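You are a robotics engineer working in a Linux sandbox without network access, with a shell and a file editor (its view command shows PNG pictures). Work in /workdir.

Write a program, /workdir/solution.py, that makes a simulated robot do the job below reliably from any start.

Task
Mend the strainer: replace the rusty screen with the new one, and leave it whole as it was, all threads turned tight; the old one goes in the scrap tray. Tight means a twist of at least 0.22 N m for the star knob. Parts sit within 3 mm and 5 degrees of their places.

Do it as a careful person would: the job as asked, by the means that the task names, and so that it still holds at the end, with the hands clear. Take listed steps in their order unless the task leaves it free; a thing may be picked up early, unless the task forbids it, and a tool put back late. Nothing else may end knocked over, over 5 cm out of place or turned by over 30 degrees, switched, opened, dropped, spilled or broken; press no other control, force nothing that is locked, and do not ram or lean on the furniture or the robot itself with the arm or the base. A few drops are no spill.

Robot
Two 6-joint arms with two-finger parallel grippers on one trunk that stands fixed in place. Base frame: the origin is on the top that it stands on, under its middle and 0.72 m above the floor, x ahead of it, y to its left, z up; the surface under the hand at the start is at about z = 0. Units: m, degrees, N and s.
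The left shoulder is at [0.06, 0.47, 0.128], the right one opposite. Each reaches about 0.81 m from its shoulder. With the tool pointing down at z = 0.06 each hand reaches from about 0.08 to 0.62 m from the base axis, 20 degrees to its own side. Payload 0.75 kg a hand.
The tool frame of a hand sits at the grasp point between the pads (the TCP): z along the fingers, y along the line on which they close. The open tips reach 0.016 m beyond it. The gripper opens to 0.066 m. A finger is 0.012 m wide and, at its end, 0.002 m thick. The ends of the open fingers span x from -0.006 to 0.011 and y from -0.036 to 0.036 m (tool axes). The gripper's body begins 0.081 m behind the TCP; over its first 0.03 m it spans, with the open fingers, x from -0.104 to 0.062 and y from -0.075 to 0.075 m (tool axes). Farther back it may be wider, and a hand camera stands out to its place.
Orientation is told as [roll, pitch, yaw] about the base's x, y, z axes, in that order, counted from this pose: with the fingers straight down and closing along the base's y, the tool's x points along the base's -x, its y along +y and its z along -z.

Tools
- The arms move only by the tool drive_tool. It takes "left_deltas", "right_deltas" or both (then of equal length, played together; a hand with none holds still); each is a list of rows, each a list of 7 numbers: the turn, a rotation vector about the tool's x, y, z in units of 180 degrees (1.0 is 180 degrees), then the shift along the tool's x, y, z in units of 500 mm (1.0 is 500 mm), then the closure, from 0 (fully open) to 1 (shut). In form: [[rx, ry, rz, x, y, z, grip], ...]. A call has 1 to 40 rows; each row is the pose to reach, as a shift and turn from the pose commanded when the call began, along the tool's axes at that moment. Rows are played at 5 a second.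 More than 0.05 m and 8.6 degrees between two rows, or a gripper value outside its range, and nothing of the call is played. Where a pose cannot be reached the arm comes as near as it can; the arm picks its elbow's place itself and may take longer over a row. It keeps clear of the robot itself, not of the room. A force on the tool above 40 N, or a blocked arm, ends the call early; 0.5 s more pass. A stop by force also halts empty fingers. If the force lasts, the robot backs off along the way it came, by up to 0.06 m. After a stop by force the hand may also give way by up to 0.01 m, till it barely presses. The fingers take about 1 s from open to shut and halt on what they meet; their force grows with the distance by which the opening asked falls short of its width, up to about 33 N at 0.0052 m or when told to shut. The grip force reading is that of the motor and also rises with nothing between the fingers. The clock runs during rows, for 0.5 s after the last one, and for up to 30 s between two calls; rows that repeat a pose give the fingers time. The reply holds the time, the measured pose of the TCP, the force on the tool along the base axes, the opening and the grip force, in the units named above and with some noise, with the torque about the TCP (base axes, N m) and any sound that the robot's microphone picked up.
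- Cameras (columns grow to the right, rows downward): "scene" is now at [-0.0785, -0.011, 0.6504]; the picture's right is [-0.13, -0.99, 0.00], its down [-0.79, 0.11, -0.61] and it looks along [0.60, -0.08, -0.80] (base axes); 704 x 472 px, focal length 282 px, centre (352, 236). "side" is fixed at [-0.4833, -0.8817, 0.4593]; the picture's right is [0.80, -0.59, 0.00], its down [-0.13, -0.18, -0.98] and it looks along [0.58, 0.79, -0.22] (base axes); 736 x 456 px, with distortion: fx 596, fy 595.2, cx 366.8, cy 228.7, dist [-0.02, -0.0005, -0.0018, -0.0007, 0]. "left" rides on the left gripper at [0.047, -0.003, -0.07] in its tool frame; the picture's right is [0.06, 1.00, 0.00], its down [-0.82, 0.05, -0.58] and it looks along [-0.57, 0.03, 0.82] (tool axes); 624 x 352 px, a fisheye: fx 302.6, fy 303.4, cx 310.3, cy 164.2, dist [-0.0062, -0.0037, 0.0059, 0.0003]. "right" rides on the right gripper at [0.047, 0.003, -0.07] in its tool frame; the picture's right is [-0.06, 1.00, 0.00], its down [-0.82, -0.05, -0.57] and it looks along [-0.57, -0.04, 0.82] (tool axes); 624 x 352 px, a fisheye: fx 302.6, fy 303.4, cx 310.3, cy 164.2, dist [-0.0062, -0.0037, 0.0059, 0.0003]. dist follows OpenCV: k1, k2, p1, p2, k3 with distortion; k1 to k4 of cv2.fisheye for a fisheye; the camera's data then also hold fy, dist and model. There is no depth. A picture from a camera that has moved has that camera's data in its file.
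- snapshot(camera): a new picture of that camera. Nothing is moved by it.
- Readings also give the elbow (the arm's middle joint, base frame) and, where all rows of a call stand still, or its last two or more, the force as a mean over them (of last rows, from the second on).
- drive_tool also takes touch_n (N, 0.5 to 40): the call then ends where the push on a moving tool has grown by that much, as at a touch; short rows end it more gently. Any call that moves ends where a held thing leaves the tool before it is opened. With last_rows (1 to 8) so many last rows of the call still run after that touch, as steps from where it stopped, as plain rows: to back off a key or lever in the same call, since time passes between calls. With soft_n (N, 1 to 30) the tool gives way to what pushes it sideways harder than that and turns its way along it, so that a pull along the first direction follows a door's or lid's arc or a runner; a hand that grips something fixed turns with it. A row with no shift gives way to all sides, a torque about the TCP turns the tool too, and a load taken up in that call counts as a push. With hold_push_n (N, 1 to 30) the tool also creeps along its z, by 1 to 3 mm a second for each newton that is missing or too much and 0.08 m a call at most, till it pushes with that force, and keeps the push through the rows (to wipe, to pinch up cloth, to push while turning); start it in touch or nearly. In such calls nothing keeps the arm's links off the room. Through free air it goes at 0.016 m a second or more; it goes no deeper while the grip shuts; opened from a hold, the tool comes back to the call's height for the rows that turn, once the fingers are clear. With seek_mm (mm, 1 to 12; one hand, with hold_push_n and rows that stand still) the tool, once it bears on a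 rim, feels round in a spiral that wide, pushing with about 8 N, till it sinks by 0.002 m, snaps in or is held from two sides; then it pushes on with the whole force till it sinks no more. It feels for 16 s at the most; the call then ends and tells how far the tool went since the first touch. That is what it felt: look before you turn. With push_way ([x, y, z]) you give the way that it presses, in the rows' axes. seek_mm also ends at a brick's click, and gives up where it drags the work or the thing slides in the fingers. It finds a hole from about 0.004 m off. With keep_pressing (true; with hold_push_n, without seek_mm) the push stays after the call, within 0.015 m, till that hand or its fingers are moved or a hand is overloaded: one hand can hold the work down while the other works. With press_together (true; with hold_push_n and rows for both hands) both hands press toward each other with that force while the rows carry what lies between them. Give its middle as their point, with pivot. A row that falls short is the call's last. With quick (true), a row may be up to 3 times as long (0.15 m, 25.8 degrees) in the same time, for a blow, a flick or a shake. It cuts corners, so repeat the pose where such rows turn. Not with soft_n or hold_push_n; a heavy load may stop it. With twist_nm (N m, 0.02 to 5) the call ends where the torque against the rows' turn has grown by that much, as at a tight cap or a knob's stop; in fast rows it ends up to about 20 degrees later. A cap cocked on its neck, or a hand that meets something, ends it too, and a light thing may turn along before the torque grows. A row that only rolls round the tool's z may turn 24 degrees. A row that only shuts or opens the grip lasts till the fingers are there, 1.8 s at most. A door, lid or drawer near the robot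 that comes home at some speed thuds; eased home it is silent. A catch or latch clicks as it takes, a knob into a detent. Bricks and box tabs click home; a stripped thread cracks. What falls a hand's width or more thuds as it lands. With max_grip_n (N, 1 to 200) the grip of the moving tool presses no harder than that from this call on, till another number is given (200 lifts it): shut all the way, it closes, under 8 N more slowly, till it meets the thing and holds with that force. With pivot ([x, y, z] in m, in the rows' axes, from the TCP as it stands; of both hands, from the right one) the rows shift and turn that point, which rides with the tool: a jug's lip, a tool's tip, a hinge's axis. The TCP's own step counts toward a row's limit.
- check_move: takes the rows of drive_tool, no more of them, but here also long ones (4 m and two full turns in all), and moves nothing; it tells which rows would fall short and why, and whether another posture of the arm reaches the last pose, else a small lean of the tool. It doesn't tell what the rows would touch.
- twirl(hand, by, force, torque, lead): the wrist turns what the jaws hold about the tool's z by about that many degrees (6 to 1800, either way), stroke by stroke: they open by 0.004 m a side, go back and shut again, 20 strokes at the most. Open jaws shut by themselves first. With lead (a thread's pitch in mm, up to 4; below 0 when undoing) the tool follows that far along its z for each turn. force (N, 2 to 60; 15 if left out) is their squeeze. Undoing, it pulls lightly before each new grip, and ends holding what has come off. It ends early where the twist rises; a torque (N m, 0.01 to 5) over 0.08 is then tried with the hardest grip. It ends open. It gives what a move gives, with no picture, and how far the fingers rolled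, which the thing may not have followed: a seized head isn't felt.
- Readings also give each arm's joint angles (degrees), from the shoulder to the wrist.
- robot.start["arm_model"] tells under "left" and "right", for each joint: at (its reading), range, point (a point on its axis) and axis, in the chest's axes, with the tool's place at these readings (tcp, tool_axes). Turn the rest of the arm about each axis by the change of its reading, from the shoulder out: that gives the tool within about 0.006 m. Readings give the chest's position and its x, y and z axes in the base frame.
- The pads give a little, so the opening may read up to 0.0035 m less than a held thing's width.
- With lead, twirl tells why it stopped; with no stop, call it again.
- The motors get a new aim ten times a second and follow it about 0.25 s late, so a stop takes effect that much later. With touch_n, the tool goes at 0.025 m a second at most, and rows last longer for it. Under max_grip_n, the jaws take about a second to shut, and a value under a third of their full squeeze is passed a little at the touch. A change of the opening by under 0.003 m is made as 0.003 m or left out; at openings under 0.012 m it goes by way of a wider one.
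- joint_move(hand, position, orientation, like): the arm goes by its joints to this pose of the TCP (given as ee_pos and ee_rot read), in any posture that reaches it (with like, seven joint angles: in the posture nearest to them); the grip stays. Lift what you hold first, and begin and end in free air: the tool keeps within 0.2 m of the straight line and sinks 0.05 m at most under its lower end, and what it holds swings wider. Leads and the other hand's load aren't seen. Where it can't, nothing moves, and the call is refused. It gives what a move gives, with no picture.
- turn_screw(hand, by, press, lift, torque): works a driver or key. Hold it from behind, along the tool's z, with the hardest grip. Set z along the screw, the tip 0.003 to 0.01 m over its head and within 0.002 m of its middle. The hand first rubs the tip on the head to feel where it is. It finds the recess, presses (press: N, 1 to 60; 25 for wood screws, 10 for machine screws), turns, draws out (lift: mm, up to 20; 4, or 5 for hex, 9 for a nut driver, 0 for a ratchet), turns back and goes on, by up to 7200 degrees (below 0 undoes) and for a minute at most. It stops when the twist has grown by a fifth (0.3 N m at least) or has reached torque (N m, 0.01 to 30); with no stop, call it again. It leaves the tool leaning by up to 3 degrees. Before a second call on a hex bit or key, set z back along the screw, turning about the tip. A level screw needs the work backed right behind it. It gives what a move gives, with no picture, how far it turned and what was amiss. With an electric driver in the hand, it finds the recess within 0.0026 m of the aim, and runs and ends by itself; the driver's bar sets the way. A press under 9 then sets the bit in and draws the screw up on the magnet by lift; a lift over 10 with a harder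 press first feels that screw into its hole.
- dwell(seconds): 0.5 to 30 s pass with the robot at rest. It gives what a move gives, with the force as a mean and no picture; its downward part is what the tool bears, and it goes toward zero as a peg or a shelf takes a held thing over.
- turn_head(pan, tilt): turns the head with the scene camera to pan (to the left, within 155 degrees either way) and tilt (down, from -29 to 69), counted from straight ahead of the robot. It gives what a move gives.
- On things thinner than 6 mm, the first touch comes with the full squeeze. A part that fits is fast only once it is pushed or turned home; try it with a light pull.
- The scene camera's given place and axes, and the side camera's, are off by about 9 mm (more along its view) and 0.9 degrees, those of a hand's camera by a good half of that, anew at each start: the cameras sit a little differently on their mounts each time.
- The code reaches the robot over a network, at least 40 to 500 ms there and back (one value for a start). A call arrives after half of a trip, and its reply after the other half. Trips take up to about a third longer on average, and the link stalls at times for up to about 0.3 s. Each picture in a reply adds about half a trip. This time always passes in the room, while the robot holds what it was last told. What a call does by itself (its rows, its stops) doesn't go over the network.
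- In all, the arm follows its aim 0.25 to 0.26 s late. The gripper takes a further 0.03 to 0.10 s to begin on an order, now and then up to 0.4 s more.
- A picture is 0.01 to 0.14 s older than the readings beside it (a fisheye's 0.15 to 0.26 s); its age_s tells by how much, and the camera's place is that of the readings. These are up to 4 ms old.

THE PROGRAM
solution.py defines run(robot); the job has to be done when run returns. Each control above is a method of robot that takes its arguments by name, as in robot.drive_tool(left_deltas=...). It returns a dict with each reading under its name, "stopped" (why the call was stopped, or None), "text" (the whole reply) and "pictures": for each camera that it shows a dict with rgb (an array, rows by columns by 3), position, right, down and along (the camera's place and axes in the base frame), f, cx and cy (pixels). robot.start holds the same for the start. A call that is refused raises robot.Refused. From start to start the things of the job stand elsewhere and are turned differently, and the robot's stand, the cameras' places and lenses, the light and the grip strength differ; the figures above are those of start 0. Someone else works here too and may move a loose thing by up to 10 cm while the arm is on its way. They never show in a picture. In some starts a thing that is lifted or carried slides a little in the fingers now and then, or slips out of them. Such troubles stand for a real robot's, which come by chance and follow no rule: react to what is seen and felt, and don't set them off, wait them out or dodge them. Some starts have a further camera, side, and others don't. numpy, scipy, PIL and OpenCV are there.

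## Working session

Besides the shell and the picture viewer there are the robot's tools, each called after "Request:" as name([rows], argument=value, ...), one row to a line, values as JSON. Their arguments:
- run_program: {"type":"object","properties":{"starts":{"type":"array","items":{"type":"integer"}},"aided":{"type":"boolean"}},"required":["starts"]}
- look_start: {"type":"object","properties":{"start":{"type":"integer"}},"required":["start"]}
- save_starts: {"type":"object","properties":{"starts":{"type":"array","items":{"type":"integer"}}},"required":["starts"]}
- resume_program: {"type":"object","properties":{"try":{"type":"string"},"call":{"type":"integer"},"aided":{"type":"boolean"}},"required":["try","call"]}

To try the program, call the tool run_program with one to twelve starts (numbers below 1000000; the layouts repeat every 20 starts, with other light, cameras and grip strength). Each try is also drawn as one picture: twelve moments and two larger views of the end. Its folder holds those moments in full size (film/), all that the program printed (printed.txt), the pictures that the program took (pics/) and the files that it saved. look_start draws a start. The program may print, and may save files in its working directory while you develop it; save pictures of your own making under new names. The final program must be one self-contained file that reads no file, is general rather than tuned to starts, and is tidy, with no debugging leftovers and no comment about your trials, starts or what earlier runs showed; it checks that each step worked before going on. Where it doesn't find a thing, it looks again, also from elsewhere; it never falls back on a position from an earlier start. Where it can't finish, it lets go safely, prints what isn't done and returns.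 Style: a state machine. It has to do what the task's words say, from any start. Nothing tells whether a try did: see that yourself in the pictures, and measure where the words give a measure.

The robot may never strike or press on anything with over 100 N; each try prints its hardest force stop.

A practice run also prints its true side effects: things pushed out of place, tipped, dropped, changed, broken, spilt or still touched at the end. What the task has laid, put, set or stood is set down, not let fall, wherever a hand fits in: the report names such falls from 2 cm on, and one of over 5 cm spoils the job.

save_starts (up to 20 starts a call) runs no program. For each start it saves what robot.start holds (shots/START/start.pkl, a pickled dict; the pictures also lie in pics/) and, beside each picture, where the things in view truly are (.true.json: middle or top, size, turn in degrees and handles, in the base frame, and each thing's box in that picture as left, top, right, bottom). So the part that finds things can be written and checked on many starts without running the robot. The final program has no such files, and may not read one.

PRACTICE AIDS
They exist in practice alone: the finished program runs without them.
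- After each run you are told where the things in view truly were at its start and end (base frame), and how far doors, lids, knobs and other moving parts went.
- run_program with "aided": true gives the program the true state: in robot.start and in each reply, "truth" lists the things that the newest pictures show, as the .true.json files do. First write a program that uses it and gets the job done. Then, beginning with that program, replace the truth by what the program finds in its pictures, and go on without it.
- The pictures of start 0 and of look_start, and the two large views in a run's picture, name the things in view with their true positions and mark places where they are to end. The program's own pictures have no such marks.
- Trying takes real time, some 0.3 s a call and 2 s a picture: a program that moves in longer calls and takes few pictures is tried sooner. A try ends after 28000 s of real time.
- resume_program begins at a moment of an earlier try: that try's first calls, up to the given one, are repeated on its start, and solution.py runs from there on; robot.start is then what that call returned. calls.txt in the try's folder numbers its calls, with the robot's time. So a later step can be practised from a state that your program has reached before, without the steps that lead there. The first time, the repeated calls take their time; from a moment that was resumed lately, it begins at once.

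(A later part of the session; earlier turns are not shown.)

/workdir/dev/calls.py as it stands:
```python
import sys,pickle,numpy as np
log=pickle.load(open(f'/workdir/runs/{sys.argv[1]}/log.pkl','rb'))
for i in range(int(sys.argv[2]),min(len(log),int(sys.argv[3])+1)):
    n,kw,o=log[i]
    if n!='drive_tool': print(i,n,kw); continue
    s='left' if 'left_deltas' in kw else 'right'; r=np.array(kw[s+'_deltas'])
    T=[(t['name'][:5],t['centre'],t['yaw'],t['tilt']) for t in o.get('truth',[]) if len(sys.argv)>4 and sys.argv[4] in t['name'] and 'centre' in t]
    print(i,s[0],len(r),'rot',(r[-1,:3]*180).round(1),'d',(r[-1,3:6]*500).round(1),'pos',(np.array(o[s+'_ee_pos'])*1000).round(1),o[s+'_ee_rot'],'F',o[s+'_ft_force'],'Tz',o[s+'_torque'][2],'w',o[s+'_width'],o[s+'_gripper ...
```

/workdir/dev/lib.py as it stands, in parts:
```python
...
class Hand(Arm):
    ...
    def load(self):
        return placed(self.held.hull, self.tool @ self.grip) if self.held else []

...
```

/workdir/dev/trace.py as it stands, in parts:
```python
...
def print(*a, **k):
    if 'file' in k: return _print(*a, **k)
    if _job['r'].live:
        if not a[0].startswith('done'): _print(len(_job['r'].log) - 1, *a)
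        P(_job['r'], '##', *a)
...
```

```bash
cd /workdir && awk '$1>=66 && $1<=150' runs/022_start0/trace.txt | grep -v "sight\|settle" | cut -c1-200; echo; awk '$1>=73 && $1<=150' runs/022_start14/trace.txt | grep -v "sight\|settle" | cut -c1-200
```

```text
66 t171 lift right star knob grip [-0.2 -1.4 23.5] h90.2 l179.6 w 0.0312
66 t171 ## INJECT right star knob row 3 of 28
67 t178 left go [ 98.6 219.9  43.5] h90.0 l179.7 off [ 0.4 -1.3  1.7] w 0.0 [ 32.  -1. 129.   0.  53. 119.]
69 t183 ## trouble: the right star knob has slipped out
72 t193 left go [  4.4 263.1 330. ] h0.1 l180.0 off [-1.7  3.7  2.7] w 0.0502 [ 36. -30.  98.  -1. 113.  34.]
73 t193 spot right star knob [153.1 -41.3   8.3] h148.8 l53.0 [0.31, 0.56]
75 t225 left go [127.3 -18.9 110.7] h-30.0 l180.0 off [-1.  -0.8 -8.1] w 0.066 [56. 27. 76. -1. 80. 23.]
76 t225 confirm right star knob None [0.05, 0.16] (12, 0.13) [[0, 56, 118, -90.0, 0], [159, 18, 12, -100.0, 180]]
76 t225 spot right star knob [156.3  20.2   0. ] h55.0 l0.0 [0.39]
76 t225 spot right star knob [157.7  18.8  22.9] h170.0 l180.0 [0.39, 0.61]
76 t225 spot end right star knob [0.39, 0.61]
78 t261 left go [156.3 -19.8  98.4] h90.0 l180.0 off [-0.7  1.6 -5. ] w 0.066 [ 53.  31.  71.  -1.  80. 140.]
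79 t261 confirm right star knob [158.6  17.5  23. ] h170.4 l179.9 [0.32, 0.7] (102, 0.77) [[0, 56, 118, -90.0, 0], [159, 18, 12, -100.0, 180]]
81 t270 left go [156.6  16.8  53. ] h20.4 l168.0 off [-1.6 -0.4 -1.8] w 0.0509 [ 55.  26.  89. -14.  65.  80.]
82 t270 confirm right star knob [156.2  18.8  22.9] h169.5 l179.9 [0.33, 0.63] (65, 0.63) [[0, 56, 118, -90.0, 0], [159, 18, 12, -100.0, 180]]
87 t286 sink [1.8 0.9 0.5] F [1.3, -1.2, 3.7]
89 t290 lift right star knob grip [-0.9  0.  -2.4] h-150.6 l12.1 w 0.031
90 t295 left go [ 99.7 219.8  40.4] h30.0 l167.9 off [-0.1 -1.1  1. ] w 0.031 [ 40.  -3. 133. -16.  48.  78.]
94 t303 let go [100.7 218.1  68.5] h29.8 l167.7
96 t307 left go [ 67.1 197.8  99.1] h30.0 l180.0 off [ 1.  -0.1 -1.1] w 0.066 [ 39.  -9. 126.  -1.  65.  67.]
97 t307 confirm right star knob [104.1 217.7  23.1] h-180.0 l179.9 [0.44, 0.77] (104, 0.78) [[0, 56, 118, -90.0, 0], [106, 217, 12, -90.0, 180]]
99 t315 left go [ 98.6 214.5  53.1] h30.0 l140.0 off [ 0.  -0.8  0.5] w 0.0509 [ 59.  -0. 138. -53.  57. 124.]
100 t315 confirm right star knob None [0.23, 0.59] (25, 0.4) [[0, 56, 118, -90.0, 0], [106, 217, 12, -90.0, 180]]
100 t315 ## trouble: the right star knob is not where it was
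104 t330 left go [104.1 177.7  98.6] h90.0 l180.0 off [ 0.2 -0.5 -1.6] w 0.066 [ 38.  -2. 118.  -1.  65. 126.]
105 t330 confirm right star knob [104.2 217.4  23.1] h-179.8 l179.8 [0.41, 0.73] (94, 0.71) [[0, 56, 118, -90.0, 0], [106, 217, 12, -90.0, 180]]
107 t339 left go [ 98.6 214.2  53.2] h30.2 l140.0 off [ 0.5 -2.4 -0.4] w 0.0509 [ 60.   1. 137. -53.  57. 123.]
108 t339 confirm right star knob [100.7 217.2  23. ] h178.4 l179.9 [0.29, 0.58] (42, 0.66) [[0, 56, 118, -90.0, 0], [106, 217, 12, -90.0, 180]]
110 t348 sink [ 0.7 -0.2 -0.1] F [0.2, -1.6, 4.5]
112 t352 lift right star knob grip [-6.  -0.   1.7] h-156.4 l40.1 w 0.0312
113 t384 left go [ 94.3 220.   40.4] h-0.0 l139.9 off [-0.1 -0.3 -1.3] w 0.0312 [ 54.  -9. 152. -76.  35. 117.]
117 t392 let go [ 93.8 217.6  66.7] h-1.3 l139.4
119 t399 left go [ 80.9 184.7  97.8] h60.0 l180.0 off [-0.7  1.2 -4.4] w 0.066 [ 40.  -5. 123.  -1.  65.  98.]
120 t399 confirm right star knob [107.4 217.8  23.3] h151.1 l179.9 [0.39, 0.76] (93, 0.7) [[0, 56, 118, -90.0, 0], [109, 217, 12, -119.0, 180]]
122 t409 left go [101.  217.7  53.3] h1.1 l140.0 off [ 0.6 -0.9 -0.3] w 0.0509 [ 54. -10. 150. -70.  37. 110.]
123 t409 confirm right star knob [101.7 218.5  22.5] h147.5 l179.9 [0.24, 0.57] (36, 0.6) [[0, 56, 118, -90.0, 0], [109, 217, 12, -119.0, 180]]
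125 t419 sink [0.3 0.1 0.1] F [0.2, -1.6, 3.1]
127 t423 lift right star knob grip [-6.8 -0.   2.8] h-156.4 l39.9 w 0.0312
128 t454 left go [ 93.  220.   40.7] h-0.0 l140.1 off [-0.8  1.2 -3.6] w 0.0312 [ 54.  -9. 153. -76.  34. 116.]
132 t462 let go [ 94.9 216.9  67.8] h-0.5 l139.5
134 t469 left go [ 82.1 183.5  98.2] h60.0 l180.0 off [-1.9  0.7 -2.9] w 0.066 [ 40.  -5. 122.  -1.  65.  97.]
135 t469 confirm right star knob [107.2 216.8  23.5] h152.7 l179.9 [0.43, 0.76] (101, 0.76) [[0, 56, 118, -90.0, 0], [109, 216, 12, -118.0, 180]]
137 t479 left go [100.8 216.6  53.5] h2.7 l140.0 off [-0.4  0.6  0.3] w 0.0509 [ 54. -10. 149. -68.  38. 110.]
138 t479 confirm right star knob [102.  217.2  22.5] h-151.8 l179.9 [0.25, 0.57] (40, 0.66) [[0, 56, 118, -90.0, 0], [109, 216, 12, -118.0, 180]]
144 t498 sink [ 1.4 -1.2 -0.7] F [2.4, 0.0, 3.5]
146 t501 lift right star knob grip [-5.9  0.   1.4] h156.4 l40.5 w 0.031
147 t533 left go [ 94.6 220.   40.2] h-0.0 l139.5 off [ 0.5 -0.7 -1.3] w 0.031 [ 54.  -8. 152. -78.  35. 119.]

73 t188 lift right star knob grip [ 0.  -0.2 23.5] h90.5 l179.7 w 0.0311
73 t188 ## INJECT right star knob row 5 of 31
74 t196 right go [ 159.7 -380.    43.5] h120.0 l179.7 off [ 0.2  0.1 -0.6] w 0.0 [  19.    3.  124.   -4.   53. -101.]
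76 t200 ## trouble: the right star knob has slipped out
79 t212 right go [ -15.6 -369.6  330. ] h0.0 l180.0 off [-2.1 -4.   3.6] w 0.05 [ 41. -34. 100.  -5. 112.  41.]
80 t212 spot right star knob [ -79.8 -329.3    8.3] h88.8 l53.0 [0.3, 0.65]
82 t248 right go [ -93.3 -301.1  110.7] h-60.0 l180.0 off [3.8 0.9 2.4] w 0.0661 [ 76. -31. 141.  -5.  69. 136.]
83 t248 confirm right star knob None [0.12, 0.2] (20, 0.17) [[0, 56, 118, -90.0, 0], [85, 3, 15, 20.0, 51]]
83 t248 spot end right star knob [0.15, 0.37]
86 t290 right go [ -38.7 -315.8  110.7] h-150.0 l180.0 off [-0.6 -0.4 -3.6] w 0.0661 [  59.  -27.  140.   -5.   68. -151.]
87 t290 confirm right star knob None [0.11, 0.23] (28, 0.41) [[0, 56, 118, -90.0, 0], [85, 3, 15, 20.0, 51]]
87 t290 spot end right star knob [0.11, 0.23]
89 t299 right go [ 40.  -56.  205.4] h180.0 l180.0 off [-2.4 -0.3 -3.5] w 0.0661 [  68.   20.   68.   -5.   93. -112.]
90 t299 confirm right star knob None [0.04, 0.22] (23, 0.29) [[0, 56, 118, -90.0, 0], [85, 3, 15, 20.0, 51]]
90 t299 spot end right star knob [0.25, 0.42]
92 t332 right go [ 34.6 -36.  205.4] h-150.0 l180.0 off [ 1.2  0.4 -5. ] w 0.0661 [  70.   24.   62.   -5.   95. -141.]
93 t332 confirm right star knob None [0.12, 0.28] (27, 0.3) [[0, 56, 118, -90.0, 0], [85, 3, 15, 20.0, 51]]
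95 t339 right go [ 40.  -56.  218.4] h180.0 l180.0 off [ 1.2 -0.3  1.5] w 0.0661 [  68.   20.   65.   -5.   95. -112.]
96 t339 confirm right star knob None [0.04, 0.21] (35, 0.34) [[0, 56, 118, -90.0, 0], [85, 3, 15, 20.0, 51]]
96 t339 spot end right star knob [0.26, 0.42]
98 t373 right go [ 34.6 -36.  218.4] h-150.0 l180.0 off [-0.5 -0.7 -1. ] w 0.0661 [  70.   24.   60.   -4.   97. -141.]
99 t373 confirm right star knob None [0.08, 0.26] (22, 0.25) [[0, 56, 118, -90.0, 0], [85, 3, 15, 20.0, 51]]
101 t380 right go [ 40.  -56.  211.9] h180.0 l180.0 off [ 0.8 -0.5  1.6] w 0.0661 [  68.   20.   66.   -5.   94. -112.]
102 t380 confirm right star knob None [0.07, 0.18] (19, 0.22) [[0, 56, 118, -90.0, 0], [85, 3, 15, 20.0, 51]]
102 t380 spot end right star knob [0.26, 0.45]
104 t414 right go [ 34.6 -36.  211.9] h-150.0 l180.0 off [ 0.1  0.3 -0.6] w 0.0661 [  69.   24.   60.   -4.   96. -141.]
105 t414 confirm right star knob None [0.14, 0.23] (27, 0.29) [[0, 56, 118, -90.0, 0], [85, 3, 15, 20.0, 51]]
106 t425 right go [ -15.6 -369.6  330. ] h0.0 l180.0 off [-3.8 -3.3  3. ] w 0.0661 [ 40. -34. 100.  -4. 112.  40.]
109 t425 spot right star knob [170.7 -49.6   8.3] h133.8 l53.0 [0.28, 0.59]
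111 t465 right go [145.2 -69.6 110.7] h30.0 l180.0 off [-0.3  0.6 -5.5] w 0.0661 [56. 31. 70. -4. 81. 26.]
112 t465 confirm right star knob None [0.05, 0.17] (11, 0.14) [[0, 56, 118, -90.0, 0], [85, 3, 15, 20.0, 51]]
112 t465 spot right star knob [89.7 -3.1  0. ] h25.0 l0.0 [0.5]
112 t465 spot right star knob [76.5  0.7  8.3] h118.8 l53.0 [0.5, 0.73]
112 t465 spot end right star knob [0.5, 0.73]
113 t502 right go [ -15.6 -369.6  330. ] h0.0 l180.0 off [-4.6 -3.7  1.3] w 0.0661 [ 41. -34. 101.  -4. 112.  41.]
114 t507 left go [-45.1  37.9 240. ] h-40.0 l180.0 off [-2.5 -1.8 -3.4] w 0.0661 [76. 17. 66. -1. 98. 37.]
116 t512 left go [-42.7 -15.5 240. ] h20.0 l180.0 off [-0.6 -1.  -6. ] w 0.0661 [ 79.  32.  41.  -1. 107. 106.]
118 t519 left go [ 34.5  59.7 190. ] h-120.0 l180.0 off [ 1.5 -0.4 -0.6] w 0.0661 [ 67.  17.  74.  -1.  89. -46.]
120 t524 left go [ 42.7 -15.5 190. ] h160.0 l180.0 off [-0.2 -0.3 -3.7] w 0.0661 [  70.   35.   45.   -1.   99. -123.]
123 t531 left go [109.7  31.5  98.4] h-120.0 l180.0 off [ 1.2 -1.7 -0.2] w 0.0661 [ 60.  32.  68.  -0.  80. -53.]
124 t531 confirm right star knob [76.4  6.4  7.8] h109.6 l53.0 [0.39, 0.74] (78, 0.83) [[0, 56, 118, -90.0, 0], [85, 3, 15, 20.0, 51]]
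126 t540 left go [90.   0.3 64.7] h155.9 l156.0 off [ 0.9  0.6 -1.1] w 0.0511 [  59.   59.   28.   14.  113. -135.]
127 t540 confirm right star knob [93.8 -1.7 -0.1] h100.0 l0.0 [0.58] (18, 0.53) [[0, 56, 118, -90.0, 0], [85, 3, 15, 20.0, 51]]
127 t540 ## trouble: the right star knob is not where it was
128 t542 ## trouble: the left arm cannot reach
129 t543 ## trouble: the left arm cannot reach
130 t544 ## trouble: the left arm cannot reach
131 t545 ## trouble: the left arm cannot reach
132 t546 ## trouble: the left arm cannot reach
133 t547 ## trouble: the left arm cannot reach
134 t549 ## trouble: the left arm cannot reach
134 t549 left go None off False w 0.0511 [  59.   59.   28.   14.  112. -135.]
134 t549 ## trouble: the left hand finds no free way
134 t549 ## not done: unscrew the right star knob; unscrew the left star knob; lift off the clamp bar; lift off the cover; scrap the rusty screen; put in the new screen; put on the cover; put on the c
```

```bash
cd /workdir && awk '$1>=171 && $1<=300' runs/022_start6/trace.txt | grep -v "sight\|settle" | cut -c1-200; echo; awk '$1>=485 && $1<=520' runs/022_start6/trace.txt | grep -v "sight\|settle" | cut -c1-200; python3 dev/calls.py 022_start6 200 207 "star knob"
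```

```text
171 t408 lift left star knob grip [ 1.   0.3 23.5] h90.4 l179.3 w 0.0309
171 t408 ## INJECT left star knob row 0 of 23
172 t414 left go [ 60.8 220.6  43.6] h45.0 l180.0 off [ 2.2 -3.3  0.8] w 0.0 [ 62. -14. 142.   4.  50. 107.]
174 t418 ## trouble: the left star knob has slipped out
177 t427 left go [ 79.9 305.5 330. ] h-0.3 l180.0 off [-3.5  1.6  3.1] w 0.0502 [ 42. -35. 100.   4. 113.  42.]
178 t427 spot left star knob [ -41.3 -363.     8.3] h88.8 l53.0 [0.24, 0.6]
180 t462 right go [ -69.5 -349.5  110.7] h-30.0 l180.0 off [-0.7 -0.1 -1.1] w 0.0659 [ 97. -32. 142.  -2.  73. 129.]
181 t462 confirm left star knob None [0.19, 0.42] (15, 0.23) [[0, 56, 126, 151.0, 0], [95, 98, 15, -83.0, 53]]
181 t462 spot left star knob [-178.8 -448.1    8.3] h43.8 l53.0 [0.19, 0.56]
181 t462 spot end left star knob [0.19, 0.56]
184 t504 right go [-208.8 -405.3  150.7] h-60.0 l180.0 off [ 1.4 -1.  -6.1] w 0.0659 [ 144.  -28.  133.   -2.   80. -155.]
185 t504 confirm left star knob None [0.09, 0.24] (24, 0.46) [[0, 56, 126, 151.0, 0], [95, 98, 15, -83.0, 53]]
188 t518 right go [ -69.5 -349.5  110.7] h-30.0 l180.0 off [ 2.9 -0.5  1.5] w 0.0659 [ 97. -32. 142.  -2.  73. 127.]
189 t518 confirm left star knob None [0.18, 0.47] (15, 0.23) [[0, 56, 126, 151.0, 0], [95, 98, 15, -83.0, 53]]
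189 t518 spot end left star knob [0.18, 0.47]
190 t527 right go [  82.9 -413.2  330. ] h0.6 l180.0 off [-2.5 -0.3  4.5] w 0.0659 [ 40. -32.  99.  -2. 115.  39.]
192 t532 left go [-20.   90.6 205.4] h-60.0 l180.0 off [-1.6 -0.4 -2. ] w 0.0659 [ 87.  -6. 101.   3.  84.  26.]
193 t532 confirm left star knob [  1.8  53.7 112.7] h-0.1 l4.0 [0.77] (34, 1.0) [[0, 56, 126, 151.0, 0], [95, 98, 15, -83.0, 53]]
195 t536 left go [-20.   90.6 212.9] h-60.0 l180.0 off [ 0.   1.3 -4.9] w 0.0659 [ 86.  -6. 100.   3.  85.  26.]
196 t536 confirm left star knob [  0.8  54.5 113.1] h-0.0 l2.3 [0.79] (34, 1.0) [[0, 56, 126, 151.0, 0], [95, 98, 15, -83.0, 53]]
196 t536 sweep [-248.   82.]
198 t544 left go [  0.   56.  167.4] h150.0 l180.0 off [ 1.5 -1.8 -3. ] w 0.051 [  83.    2.   99.    4.   78. -127.]
203 t553 sink [0.8 0.7 1.4] F [-0.5, -1.3, 4.4]
206 t558 ## trouble: the left star knob does not turn
210 t564 left go [ 34.6  76.  212.9] h-150.0 l180.0 off [-2.4 -0.8  4.9] w 0.0658 [ 77.  -3.  95.   4.  86. -74.]
211 t564 confirm left star knob [ -0.7  55.6 114.6] h0.0 l1.9 [0.8] (34, 1.0) [[0, 56, 126, 148.0, 0], [95, 98, 15, -83.0, 53]]
211 t564 sweep [-248.   82.]
213 t570 left go [  0.   56.  167.4] h150.0 l180.0 off [-2.4 -1.5 -0.7] w 0.0509 [  83.    1.   99.    4.   78. -127.]
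219 t581 sink [-0.3 -0.6  0.1] F [0.4, -2.5, 4.5]
221 t585 ## trouble: the left star knob does not turn
225 t592 left go [ 20.   90.6 212.9] h-120.0 l180.0 off [0.1 2.2 0.9] w 0.0656 [ 79.  -6.  99.   4.  86. -41.]
226 t592 confirm left star knob [ -0.4  55.3 114.6] h-5.0 l2.3 [0.75] (34, 0.97) [[0, 56, 126, 144.0, 0], [95, 98, 15, -83.0, 53]]
226 t592 sweep [-248.   82.]
228 t599 left go [  0.   56.  167.4] h145.0 l180.0 off [ 0.9  0.4 -3.4] w 0.0506 [  83.    1.  100.    4.   78. -132.]
236 t614 sink [-0.4  0.4  0.6] F [0.0, -1.6, 4.5]
238 t618 ## trouble: the left star knob does not turn
242 t625 left go [  0.   96.  212.9] h-90.0 l180.0 off [ 1.6 -0.4  5.3] w 0.0659 [82. -7. 99.  3. 87. -7.]
243 t625 confirm left star knob [ -0.   54.7 112.9] h15.0 l2.5 [0.72] (34, 1.0) [[0, 56, 126, 165.0, 0], [95, 98, 15, -83.0, 53]]
243 t625 sweep [-248.   82.]
245 t632 left go [  0.   56.  167.4] h165.0 l180.0 off [0.1 0.7 1.4] w 0.051 [  83.    1.   99.    3.   79. -112.]
249 t639 sink [ 0.2 -0.2  1. ] F [-0.2, -1.2, 4.8]
253 t646 tug False [  0.3  57.4 146.6] h45.0 l179.9
254 t647 lift left star knob grip [ 1.2 -0.8 23.5] h90.4 l179.9 w 0.031
254 t647 ## INJECT left star knob row 5 of 23
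255 t654 left go [ 60.3 221.4  43.5] h45.0 l180.0 off [-0.6 -1.   4.1] w 0.0 [ 63. -15. 143.   4.  51. 107.]
257 t658 ## trouble: the left star knob has slipped out
260 t667 left go [ 79.9 305.5 330. ] h-0.3 l180.0 off [ 1.8 -3.4  2. ] w 0.0499 [ 42. -33.  99.   4. 112.  42.]
261 t667 spot left star knob [188.2 448.7   0. ] h35.0 l0.0 [0.47]
263 t678 left go [153.6 428.7  98.4] h30.0 l180.0 off [-2.5  0.  -1.9] w 0.0659 [ -5. -27. 141.   3.  65.  25.]
264 t678 confirm left star knob None [0.28, 0.37] (25, 0.26) None
264 t678 spot left star knob [172.7 431.8   0. ] h15.0 l0.0 [0.49]
264 t678 spot left star knob [174.  433.1  22.9] h-170.0 l180.0 [0.49, 0.71]
264 t678 spot end left star knob [0.49, 0.71]
266 t713 left go [152.7 466.4  98.4] h-60.0 l180.0 off [-1.   0.9 -2.2] w 0.0659 [-16. -26. 140.   3.  64. -77.]
267 t713 confirm left star knob [174.2 434.4  22.4] h-164.0 l179.8 [0.46, 0.77] (80, 0.63) None
269 t721 left go [172.4 440.5  52.4] h-74.0 l140.0 off [-2.9 -0.8 -1.3] w 0.051 [ -42.   -6.  145.   42.   65. -139.]
270 t721 confirm left star knob [173.8 435.9  22.2] h-171.2 l179.9 [0.24, 0.59] (38, 0.61) None
273 t734 sink [-0.5  0.4 -0.2] F [0.6, 2.3, 4.4]
275 t737 lift left star knob grip [-6.1 -0.1  3.1] h90.1 l40.2 w 0.031
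276 t762 left go [ 61.8 226.4  41.4] h-105.0 l139.8 off [2.1 1.5 0.5] w 0.031 [  25.  -19.  159.   61.   47. -124.]
281 t772 let go [ 61.5 225.7  66.7] h-104.9 l139.2
283 t778 left go [101.8 218.3  98.6] h180.0 l180.0 off [-4.4 -0.9 -5.8] w 0.0659 [  54.  -15.  133.    5.   63. -128.]
284 t778 confirm left star knob [ 61.3 214.2  22.9] h167.3 l179.9 [0.42, 0.65] (93, 0.77) [[61, 214, 12, 136.0, 180], [95, 98, 15, -83.0, 53]]
286 t787 left go [ 62.7 220.5  52.9] h-102.7 l140.0 off [ 1.4 -0.5  1.1] w 0.051 [  28.  -22.  159.   62.   46. -118.]
287 t787 confirm left star knob [ 60.9 216.5  22.8] h161.3 l179.9 [0.26, 0.56] (38, 0.66) [[61, 214, 12, 136.0, 180], [95, 98, 15, -83.0, 53]]
289 t797 sink [0.8 2.3 0.6] F [0.1, -1.3, 6.0]
291 t801 lift left star knob grip [-8.2  0.1  4.4] h89.8 l39.8 w 0.0312
292 t822 left go [ 62.3 228.8  41.1] h-105.0 l140.2 off [-0.1  0.9 -1.1] w 0.0312 [  25.  -19.  160.   62.   46. -125.]
296 t829 let go [ 64.  227.1  66.1] h-105.0 l140.1
298 t835 left go [101.5 216.9  98.3] h180.0 l180.0 off [-3.9 -1.8 -7.1] w 0.0659 [  54.  -15.  132.    5.   63. -128.]
299 t835 confirm left star knob [ 61.5 214.4  22.7] h168.3 l179.8 [0.41, 0.68] (93, 0.78) [[61, 214, 12, 138.0, 180], [95, 98, 15, -83.0, 53]]

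486 t1503 sink [-0.1  2.6 -0.5] F [-1.0, -1.2, 5.1]
488 t1507 lift left star knob grip [-7.   0.2  2.5] h-156.2 l39.3 w 0.031
489 t1526 left go [ 53.2 221.7  40.5] h-15.0 l140.8 off [ 1.1  1.4 -0.6] w 0.031 [100. -15. 157. -51.  49. 126.]
494 t1535 let go [ 56.2 228.6  55.2] h-14.1 l140.5
496 t1541 left go [ 26.  201.2  98.3] h30.0 l180.0 off [  4.5   2.5 -11.1] w 0.0659 [ 73. -18. 136.   2.  62. 106.]
497 t1541 confirm left star knob [ 61.4 221.1  23.2] h-167.1 l179.9 [0.38, 0.65] (93, 0.76) None
499 t1550 left go [ 55.3 223.   53.2] h-17.1 l140.0 off [-2.8 -1.6 -3.9] w 0.0509 [101. -19. 158. -52.  50. 125.]
500 t1550 confirm left star knob [ 60.6 221.   22.5] h178.2 l179.9 [0.27, 0.6] (30, 0.48) None
504 t1564 sink [-1.9 -0.2  9.2] F [-1.6, -1.2, 4.6]
504 t1564 ## trouble: the fingers do not get down beside the left star knob
508 t1572 left go [ 26. 201.  98.] h30.0 l180.0 off [0.3 3.1 5.1] w 0.0659 [ 72. -20. 135.   4.  65. 103.]
509 t1572 confirm left star knob [ 61.7 221.4  23. ] h-167.7 l179.9 [0.39, 0.73] (101, 0.78) None
511 t1582 left go [ 55.6 223.4  53. ] h-17.7 l140.0 off [-3.3  2.   6.4] w 0.0509 [101. -22. 157. -48.  52. 118.]
512 t1582 confirm left star knob [ 60.4 221.5  22.9] h-171.7 l179.9 [0.24, 0.54] (41, 0.68) None
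517 t1597 sink [-1.2  2.1 14.4] F [-2.2, -1.5, 4.1]
517 t1597 ## trouble: the fingers do not get down beside the left star knob
520 t1605 left go [ 79.9 305.5 330. ] h-0.3 l180.0 off [26.7 -4.2  8.3] w 0.0509 [ 41. -27.  94.   0. 116.  46.]
520 t1605 ## not done: unscrew the left star knob; lift off the clamp bar; lift off the cover; scrap the rusty screen; put in the new screen; put on the cover; put on the clamp bar; screw on the left 
200 l 8 rot [0.  0.2 0. ] d [-1.4 -0.6 -1.1] pos [ 93.  104.6 170.2] [3.2, -1.7, 150.7] F [0.2, -0.4, 4.1] Tz -0.02 w 0.051 0.1  ('star ', [0.1, 0.106, 0.126], 151.0, 0) ('star ', [0.195, 0.148, 0.015], -83.0, 53)
201 l 8 rot [-0.1 -0.2  0.1] d [-2.   0.4 -1.5] pos [ 89.1 105.4 170.5] [2.9, -2.4, 150.5] F [-0.1, 0.7, 1.7] Tz 0.01 w 0.051 0.1  ('star ', [0.1, 0.106, 0.126], 151.0, 0) ('star ', [0.195, 0.148, 0.015], -83.0, 53)
202 l 8 rot [-0.4  0.4 -0.1] d [ 1.4 -0.7 -1.5] pos [ 90.8 105.4 173. ] [3.4, -1.7, 150.9] F [-0.5, 1.1, 2.1] Tz 0.0 w 0.051 0.1  ('star ', [0.1, 0.106, 0.126], 151.0, 0) ('star ', [0.195, 0.148, 0.015], -83.0, 53)
203 l 7 rot [-0.   0.  -0.4] d [ 2.2 -2.  29.3] pos [ 91.9 105.6 144. ] [3.4, -1.7, 150.8] F [-0.5, -1.3, 4.4] Tz 0.01 w 0.051 0.0  ('star ', [0.1, 0.106, 0.126], 151.0, 0) ('star ', [0.195, 0.148, 0.015], -83.0, 53)
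204 l 2 rot [-0.5  0.3  0. ] d [ 0.1  3.5 -2.8] pos [ 92.1 104.7 142.3] [3.3, -1.8, 151.1] F [0.2, 2.1, 0.3] Tz -0.03 w 0.051 0.0  ('star ', [0.1, 0.106, 0.126], 151.0, 0) ('star ', [0.195, 0.148, 0.015], -83.0, 53)
205 l 4 rot [ 0.  0. -0.] d [ 0. -0.  0.] pos [ 92.4 104.2 142.3] [3.3, -1.6, 151.1] F [0.5, 6.5, 0.1] Tz -0.03 w 0.031 32.5  ('star ', [0.1, 0.106, 0.126], 150.0, 0) ('star ', [0.195, 0.148, 0.015], -83.0, 53)
206 l 12 rot [  0.   0. 120.] d [ 0. -0.  0.] pos [105.2 112.  141.7] [-0.6, -1.2, -150.9] F [1.7, 1.2, 0.8] Tz 0.08 w 0.0278 32.9 stopped in row 5 (left hand): the force on the tool passed its limit a ('star ', [0.1, 0.106, 0.126], 148.0, 0) ('star ', [0.195, 0.148, 0.015], -83.0, 53)
207 l 2 rot [ 0. -0.  0.] d [0. 0. 0.] pos [104.1 112.  141.8] [-0.6, -1.3, -151.2] F [0.1, 1.6, -0.9] Tz 0.02 w 0.0498 0.1  ('star ', [0.1, 0.106, 0.126], 148.0, 0) ('star ', [0.195, 0.148, 0.015], -83.0, 53)
```

```bash
cd /workdir && python3 - <<'E'
import pickle
log=pickle.load(open('runs/022_start6/log.pkl','rb'))
for i in (205,206,221,238): print(i, log[i][2]['text'][:900].replace('\n',' | '),'\n')
log=pickle.load(open('runs/022_start4/log.pkl','rb'))
for i in (141,142): print(i, log[i][2]['text'][:700].replace('\n',' | '),'\n')
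E
python3 dev/calls.py 022_start6 250 254 "star knob" | cut -c1-260; python3 dev/calls.py 022_start6 163 171 "star knob" | cut -c1-260;  python3 dev/calls.py 022_start4 140 143 "star knob" | cut -c1-300
```

```text
205 clock: 556.5 | left_ee_pos: [0.0924, 0.1042, 0.1423] | left_ee_rot: [3.3, -1.6, 151.1] | left_ft_force: [0.5, 6.5, 0.1] | left_mean force: [0.56, 5.07, 0.45] | left_torque: [-0.41, 0.05, -0.03] | left_width: 0.031 | left_gripper_force: 32.5 | left_joint angles: [83.2, 2.6, 0.0, 103.6, 3.4, 72.1, -126.7] | left_elbow: [0.069, 0.3982, 0.4249] | right_ee_pos: [0.1843, -0.3723, 0.3341] | right_ee_rot: [-1.9, 0.2, -0.2] | right_ft_force: [0.5, 0.8, 1.2] | right_mean force: [1.26, 1.21, 0.6] | right_torque: [0.05, -0.02, 0.01] | right_width: 0.0659 | right_gripper_force: 0.1 | right_joint angles: [39.9, -32.6, 0.0, 98.8, -1.5, 115.2, 39.4] | right_elbow: [-0.026, -0.5421, 0.413] | left joints allow a turn about the tool's z of: [40.0, -300.0] | chest position: [-0.0001, -0.0002, 0.1279] | chest axes: [[1.0, 0.0, 0.0], [0.0, 1.0, 0.0], [0.0, 0.0, 1.0]] | head pan, tilt: [5.0, 62.1] 

206 clock: 558.0 | left_ee_pos: [0.1052, 0.112, 0.1417] | left_ee_rot: [-0.6, -1.2, -150.9] | left_ft_force: [1.7, 1.2, 0.8] | left_torque: [0.2, 0.0, 0.08] | left_width: 0.0278 | left_gripper_force: 32.9 | left_joint angles: [82.1, 2.6, 0.0, 103.6, 1.3, 73.9, -69.3] | left_elbow: [0.07, 0.398, 0.4249] | right_ee_pos: [0.1843, -0.3723, 0.3341] | right_ee_rot: [-1.9, 0.1, -0.2] | right_ft_force: [0.3, -0.1, 1.3] | right_torque: [-0.16, 0.17, -0.03] | right_width: 0.0659 | right_gripper_force: 0.1 | right_joint angles: [39.9, -32.7, 0.0, 98.8, -1.5, 115.2, 39.4] | right_elbow: [-0.026, -0.5421, 0.413] | left joints allow a turn about the tool's z of: [100.0, -240.0] | chest position: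 [-0.0001, -0.0002, 0.1279] | chest axes: [[1.0, 0.0, 0.0], [0.0, 1.0, 0.0], [0.0, 0.0, 1.0]] | head pan, tilt: [5.0, 62.1] | stops so far: 1, the hardest at 40 N | stopped in row 5 (left hand): the force on the tool passed its limit at 40 N (the readings ar 

221 clock: 585.4 | left_ee_pos: [0.1048, 0.1224, 0.1406] | left_ee_rot: [-2.5, 0.5, -127.7] | left_ft_force: [0.7, 4.9, 0.6] | left_torque: [-0.11, -0.21, -0.04] | left_width: 0.0157 | left_gripper_force: 32.6 | left_joint angles: [81.9, 2.1, 0.0, 104.5, 1.4, 75.6, -46.3] | left_elbow: [0.0701, 0.4003, 0.4261] | right_ee_pos: [0.1845, -0.3722, 0.3341] | right_ee_rot: [-1.8, 0.0, -0.2] | right_ft_force: [1.2, 0.1, 0.3] | right_torque: [-0.02, 0.02, 0.01] | right_width: 0.0659 | right_gripper_force: 0.0 | right_joint angles: [39.9, -32.7, 0.0, 98.9, -1.5, 115.0, 39.4] | right_elbow: [-0.026, -0.5421, 0.413] | left joints allow a turn about the tool's z of: [120.0, -220.0] | chest position: [-0.0001, -0.0002, 0.1279] | chest axes: [[1.0, 0.0, 0.0], [0.0, 1.0, 0.0], [0.0, 0.0, 1.0]] | head pan, tilt: [5.0, 62.1] | stops so far: 2, the hardest at 54 N | stopped in row 6 (left hand): the force on the tool passed its limit at 54 N (the readi 

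238 clock: 618.3 | left_ee_pos: [0.0857, 0.083, 0.1452] | left_ee_rot: [-1.6, -6.8, -103.1] | left_ft_force: [0.1, -4.7, -2.7] | left_torque: [0.01, -0.03, -0.05] | left_width: 0.0184 | left_gripper_force: 32.4 | left_joint angles: [84.3, 3.5, 0.0, 102.0, 4.0, 68.6, -20.2] | left_elbow: [0.068, 0.392, 0.4241] | right_ee_pos: [0.1845, -0.3723, 0.3342] | right_ee_rot: [-1.8, -0.1, -0.1] | right_ft_force: [-0.6, 0.0, 0.1] | right_torque: [0.0, 0.0, -0.01] | right_width: 0.0659 | right_gripper_force: 0.1 | right_joint angles: [39.9, -32.8, 0.0, 98.9, -1.5, 115.0, 39.3] | right_elbow: [-0.026, -0.5421, 0.413] | left joints allow a turn about the tool's z of: [150.0, -190.0] | chest position: [-0.0001, -0.0002, 0.1279] | chest axes: [[1.0, 0.0, 0.0], [0.0, 1.0, 0.0], [0.0, 0.0, 1.0]] | head pan, tilt: [5.0, 62.1] | stops so far: 3, the hardest at 56 N | stopped in row 8 (left hand): the force on the tool passed its limit at 56 N (the readin 

141 clock: 337.0 | left_ee_pos: [0.1034, 0.0538, 0.1391] | left_ee_rot: [0.3, -3.9, 156.2] | left_ft_force: [0.7, 1.2, 5.2] | left_mean force: [-0.31, 1.25, 5.07] | left_torque: [-0.18, -0.07, 0.02] | left_width: 0.0311 | left_gripper_force: 33.3 | left_joint angles: [82.4, 14.4, 0.0, 88.3, 3.5, 79.2, -122.2] | left_elbow: [0.0769, 0.3389, 0.404] | right_ee_pos: [0.1953, -0.3629, 0.3312] | right_ee_rot: [0.0, -0.6, -0.1] | right_ft_force: [0.1, -0.8, -0.3] | right_mean force: [-0.14, -0.08, -0.08] | right_torque: [-0.01, 0.0, 0.02] | right_width: 0.0661 | right_gripper_force: 0.2 | right_joint angles: [38.8, -31.4, 0.0, 98.7, -0.4, 112.4, 38.7] | right_elbow: [-0.022, -0.5359, 0.415] | left joints allow a turn about the tool's z of: 

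142 clock: 338.6 | left_ee_pos: [0.1171, 0.0664, 0.139] | left_ee_rot: [-4.6, 0.7, -142.2] | left_ft_force: [2.6, 2.8, 3.5] | left_torque: [0.22, 0.11, 0.02] | left_width: 0.0206 | left_gripper_force: 32.8 | left_joint angles: [81.2, 14.0, 0.0, 88.9, 1.5, 81.5, -61.3] | left_elbow: [0.08, 0.341, 0.4052] | right_ee_pos: [0.1953, -0.3629, 0.3312] | right_ee_rot: [0.0, -0.6, -0.1] | right_ft_force: [0.5, 1.1, 0.1] | right_torque: [-0.01, 0.02, -0.01] | right_width: 0.0661 | right_gripper_force: 0.1 | right_joint angles: [38.8, -31.4, 0.0, 98.7, -0.4, 112.4, 38.7] | right_elbow: [-0.022, -0.5359, 0.415] | left joints allow a turn about the tool's z of: [110.0, -230.0] | chest position: [-0.0001, 0.0, 0.128] | chest axes: [[1.0, 0.0, 0.0 

250 l 4 rot [-0. -0. -0.] d [-0.  0.  0.] pos [ 91.  104.5 142.7] [2.6, -2.6, 166.1] F [0.2, -2.8, 9.8] Tz -0.03 w 0.031 33.0  ('star ', [0.1, 0.106, 0.126], 165.0, 0) ('star ', [0.195, 0.148, 0.015], -83.0, 53)
251 l 12 rot [  0.   0. 120.] d [-0.  0.  0.] pos [ 91.2 104.5 142.7] [0.9, 3.6, 45.7] F [0.9, -4.1, 9.8] Tz -0.05 w 0.031 32.8  ('star ', [0.1, 0.106, 0.126], 45.0, 0) ('star ', [0.195, 0.148, 0.015], -83.0, 53)
252 l 4 rot [1.9 1.5 0.6] d [  1.8  -0.3 -22.8] pos [ 91.  106.2 149.3] [1.1, 3.6, 46.1] F [0.4, -1.0, -5.4] Tz 0.0 w 0.031 32.7  ('star ', [0.1, 0.108, 0.132], 45.0, 0) ('star ', [0.195, 0.148, 0.015], -83.0, 53)
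253 l 1 rot [-0.  0. -0.] d [ 0.  0. -3.] pos [ 91.3 106.2 151.6] [1.1, 3.6, 46.0] F [-0.1, -0.9, -6.0] Tz 0.03 w 0.031 33.0  ('star ', [0.1, 0.107, 0.135], 45.0, 0) ('star ', [0.195, 0.148, 0.015], -83.0, 53)
254 l 5 rot [-0.  -0.   0.1] d [  0.2   1.6 -18.8] pos [ 91.  107.3 171.8] [1.1, 3.7, 46.0] F [0.5, -0.3, -6.3] Tz -0.02 w 0.031 32.9  ('star ', [0.1, 0.109, 0.155], 45.0, 0) ('star ', [0.195, 0.148, 0.015], -83.0, 53)
163 l 1 rot [-2.3 -1.1 -0.6] d [-2.7  2.3 21.9] pos [ 91.5 104.7 139.8] [0.2, 3.4, 30.7] F [1.2, -1.8, 4.9] Tz -0.01 w 0.0309 33.4  ('star ', [0.1, 0.106, 0.126], -91.0, 0) ('star ', [0.195, 0.148, 0.015], -83.0, 53)
164 l 2 rot [0. 0. 0.] d [-0.  0.  0.] pos [ 91.4 104.8 139.6] [0.3, 3.3, 31.2] F [1.8, -1.9, 2.4] Tz -0.05 w 0.0499 0.1  ('star ', [0.1, 0.106, 0.126], -91.0, 0) ('star ', [0.195, 0.148, 0.015], -83.0, 53)
165 l 11 rot [   0.   -0. -120.] d [-0.  0.  0.] pos [ 90.6 104.9 138.6] [2.7, -2.2, 151.7] F [-0.8, -0.7, 1.3] Tz 0.03 w 0.0499 0.0  ('star ', [0.1, 0.106, 0.126], -91.0, 0) ('star ', [0.195, 0.148, 0.015], -83.0, 53)
166 l 2 rot [-2.   1.5  0.3] d [  0.    0.9 -16.3] pos [ 91.2 105.7 142.6] [3.0, -1.8, 150.7] F [-0.5, -0.5, -4.9] Tz 0.03 w 0.0499 0.1  ('star ', [0.1, 0.106, 0.126], -91.0, 0) ('star ', [0.195, 0.148, 0.015], -83.0, 53)
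167 l 4 rot [ 0.  0. -0.] d [-0.  0.  0.] pos [ 90.6 104.9 143.1] [3.2, -1.8, 150.7] F [-0.7, -2.2, -6.5] Tz 0.03 w 0.0309 33.3  ('star ', [0.1, 0.106, 0.126], -91.0, 0) ('star ', [0.195, 0.148, 0.015], -83.0, 53)
168 l 12 rot [  0.  -0. 120.] d [-0.  0.  0.] pos [ 91.3 104.9 143.8] [-0.3, 3.4, 30.1] F [1.7, -4.8, -0.1] Tz -0.05 w 0.0309 33.0  ('star ', [0.1, 0.106, 0.127], 149.0, 0) ('star ', [0.195, 0.148, 0.015], -83.0, 53)
169 l 3 rot [0.5 0.1 0.4] d [ 1.1 -1.6 -9.2] pos [ 91.3 105.  150.1] [-0.6, 3.6, 30.4] F [0.1, -1.7, -4.9] Tz -0.03 w 0.0309 33.2  ('star ', [0.1, 0.106, 0.133], 149.0, 1) ('star ', [0.195, 0.148, 0.015], -83.0, 53)
170 l 1 rot [ 0. -0. -0.] d [-0.  0. -3.] pos [ 91.7 105.6 152.2] [-0.6, 3.6, 30.4] F [-1.3, -0.3, -5.6] Tz 0.01 w 0.0309 32.9  ('star ', [0.1, 0.106, 0.135], 149.0, 1) ('star ', [0.195, 0.148, 0.015], -83.0, 53)
171 l 5 rot [-0.4  0.2  0.2] d [  0.8   0.5 -16.1] pos [ 91.7 106.  169. ] [-0.2, 3.9, 30.4] F [-0.1, -0.5, -6.0] Tz 0.02 w 0.0309 32.6  ('star ', [0.1, 0.106, 0.152], 149.0, 0) ('star ', [0.195, 0.148, 0.015], -83.0, 53)
140 l 6 rot [ 0.1  0.1 -0.1] d [ 2.1 -0.2 29.3] pos [103.2  53.4 139.8] [0.5, -3.9, 156.2] F [0.2, -2.2, 5.3] Tz 0.02 w 0.0511 0.1  ('star ', [0.1, 0.156, 0.118], -90.0, 0) ('star ', [0.1, 0.044, 0.126], 34.0, 0)
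141 l 4 rot [-0. -0.  0.] d [0. 0. 0.] pos [103.4  53.8 139.1] [0.3, -3.9, 156.2] F [0.7, 1.2, 5.2] Tz 0.02 w 0.0311 33.3  ('star ', [0.1, 0.156, 0.118], -90.0, 0) ('star ', [0.1, 0.044, 0.126], 34.0, 0)
142 l 12 rot [ -0.  -0. 120.] d [0. 0. 0.] pos [117.1  66.4 139. ] [-4.6, 0.7, -142.2] F [2.6, 2.8, 3.5] Tz 0.02 w 0.0206 32.8 stopped in row 5 (left hand): the force on the tool passed its limit a ('star ', [0.1, 0.156, 0.118], -90.0, 0) ('star ', [0.1, 0.044, 0.126], 25.0, 0)
143 l 2 rot [-0. -0.  0.] d [0. 0. 0.] pos [117.   64.7 139. ] [-4.3, 0.0, -142.7] F [0.4, 0.5, 0.2] Tz -0.03 w 0.0497 0.0  ('star ', [0.1, 0.156, 0.118], -90.0, 0) ('star ', [0.1, 0.044, 0.126], 19.0, 0)
```

```bash
cd /workdir && python3 - <<'E'
import pickle
log=pickle.load(open('runs/022_start6/log.pkl','rb'))
for i in range(499,506):
    t=log[i][2]['text'].split('\n'); print(i, log[i][0], [x for x in t if x.startswith('left_joint') or not x.startswith(('left_','right_','chest','head','clock','left j','stops so'))])
import glob,collections,re
c=collections.Counter()
for r in glob.glob('runs/022_*'):
    for e in pickle.load(open(r+'/log.pkl','rb'))[1:]:
        for x in e[2].get('text','').split('\n'):
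            if not x.startswith(('left_','right_','chest','head','clock','left j','right j','stops so')): c[re.sub(r'[-\d.]+','#',x)[:150]]+=1
for k,v in c.most_common(30): print(v,k)
E
grep -h "lift clamp\|confirm clamp\|INJECT\|trouble\|spot" runs/022_start2/trace.txt | awk '$1>=140 && $1<=235' | cut -c1-170;  grep -h "lift clamp\|confirm clamp\|INJECT\|trouble\|spot" runs/022_start13/trace.txt | awk '$1>=795 && $1<=860' | cut -c1-170; grep -h reframe runs/022*/trace.txt
```

```text
499 drive_tool ['left_joint angles: [101.3, -18.7, 0.0, 157.5, -51.8, 49.8, 125.0]']
500 snapshot ['taken']
501 drive_tool ['left_joint angles: [97.3, -26.5, 0.0, 162.6, -57.1, 41.0, 113.0]']
502 drive_tool ['left_joint angles: [97.6, -27.2, 0.0, 162.8, -56.3, 42.1, 111.3]']
503 drive_tool ['left_joint angles: [97.6, -20.3, 0.0, 164.6, -64.8, 37.9, 122.8]', "left hand out of reach, approached as far as the arm can: row 5 (row 5: the arm would meet the robot's body; short by 0.004 m and 0.0 degrees)"]
504 drive_tool ['left_joint angles: [97.7, -20.3, 0.0, 164.6, -64.9, 37.8, 122.8]', "left hand out of reach, approached as far as the arm can: row 3 (row 3: the arm would meet the robot's body; short by 0.003 m and 0.0 degrees)"]
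505 drive_tool ['left_joint angles: [97.6, -20.3, 0.0, 164.7, -64.9, 37.8, 122.8]']
904 taken
17 left hand out of reach, approached as far as the arm can: row # (row #: joint # at its end (# is at the shoulder); short by # m and # degrees)
9 heard: thud
8 left hand out of reach, approached as far as the arm can: row # (row #: the arm would meet the robot's body; short by # m and # degrees)
5 stopped in row # (left hand): the force on the tool passed its limit at # N (the readings are from after the stop); the commanded pose is now the meas
2 stopped in row # (left hand): the held thing left the tool; the commanded pose is now the measured one
146 t330 ## INJECT left star knob row 9 of 32
148 t340 ## trouble: the left star knob has slipped out
152 t349 spot left star knob [169.   14.2   0. ] h25.0 l0.0 [0.66]
164 t384 lift clamp bar grip [-1.1 -0.5 18.6] h-89.7 l179.6 w 0.0246
164 t384 ## INJECT clamp bar row 1 of 22
166 t392 ## trouble: the clamp bar has slipped out
170 t403 spot end clamp bar [0.33]
173 t426 confirm clamp bar [  1.2   1.5 116.6] h-0.3 l5.2 [0.67] (149, 0.81) [[-1, 3, 127, -90.0, 0]]
176 t432 confirm clamp bar [ -0.6   3.6 120.4] h0.1 l0.7 [0.6] (110, 0.99) [[-1, 3, 127, -90.0, 0]]
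181 t446 lift clamp bar grip [-0.5  0.1 18.4] h-90.1 l179.4 w 0.0246
191 t465 confirm clamp bar [-119.    77.9   -0.2] h-0.2 l0.2 [0.96] (224, 1.0) [[-119, 78, 7, -90.0, 0]]
802 t2992 ## trouble: the left arm was stopped: stopped in row 1 (left hand): the held thing left the tool; the commanded pose is now the measured one
806 t3002 spot left star knob [ 39.2 162.3   0. ] h20.0 l0.0 [0.67]
818 t3035 lift clamp bar grip [ 0.9 -1.  17.4] h-90.0 l179.8 w 0.0245
818 t3035 ## INJECT clamp bar row 2 of 23
820 t3043 ## trouble: the clamp bar has slipped out
824 t3055 spot clamp bar [-160.7   43.1    0. ] h120.0 l0.0 [0.91]
827 t3076 confirm clamp bar [-162.    42.3    0.5] h119.5 l0.2 [0.93] (230, 1.0) None
16 t52 reframe 0.4 [-194.   -98.9   -0. ] h0.6 l0.0 [200. 100.   0.]
16 t61 reframe 0.5 [-145.7  -28.2   -0. ] h0.0 l0.0 [150.  50.   0.]
16 t46 reframe -0.5 [-152.2  -59.3   -0. ] h-0.7 l0.0 [150.  50.   0.]
16 t68 reframe -0.7 [-215.7   -7.1   -0. ] h-0.7 l0.0 [200.   0.   0.]
16 t54 reframe -0.6 [-106.5  -96.5    0. ] h-0.7 l0.0 [100. 100.   0.]
16 t64 reframe -0.3 [-101.2 -101.3    0. ] h-0.9 l0.0 [100. 100.   0.]
16 t45 reframe -0.9 [-122.   -53.4   -0. ] h-0.3 l0.0 [100.  50.   0.]
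16 t57 reframe 0.3 [-219.     8.5   -0. ] h0.4 l0.0 [200.   0.   0.]
```

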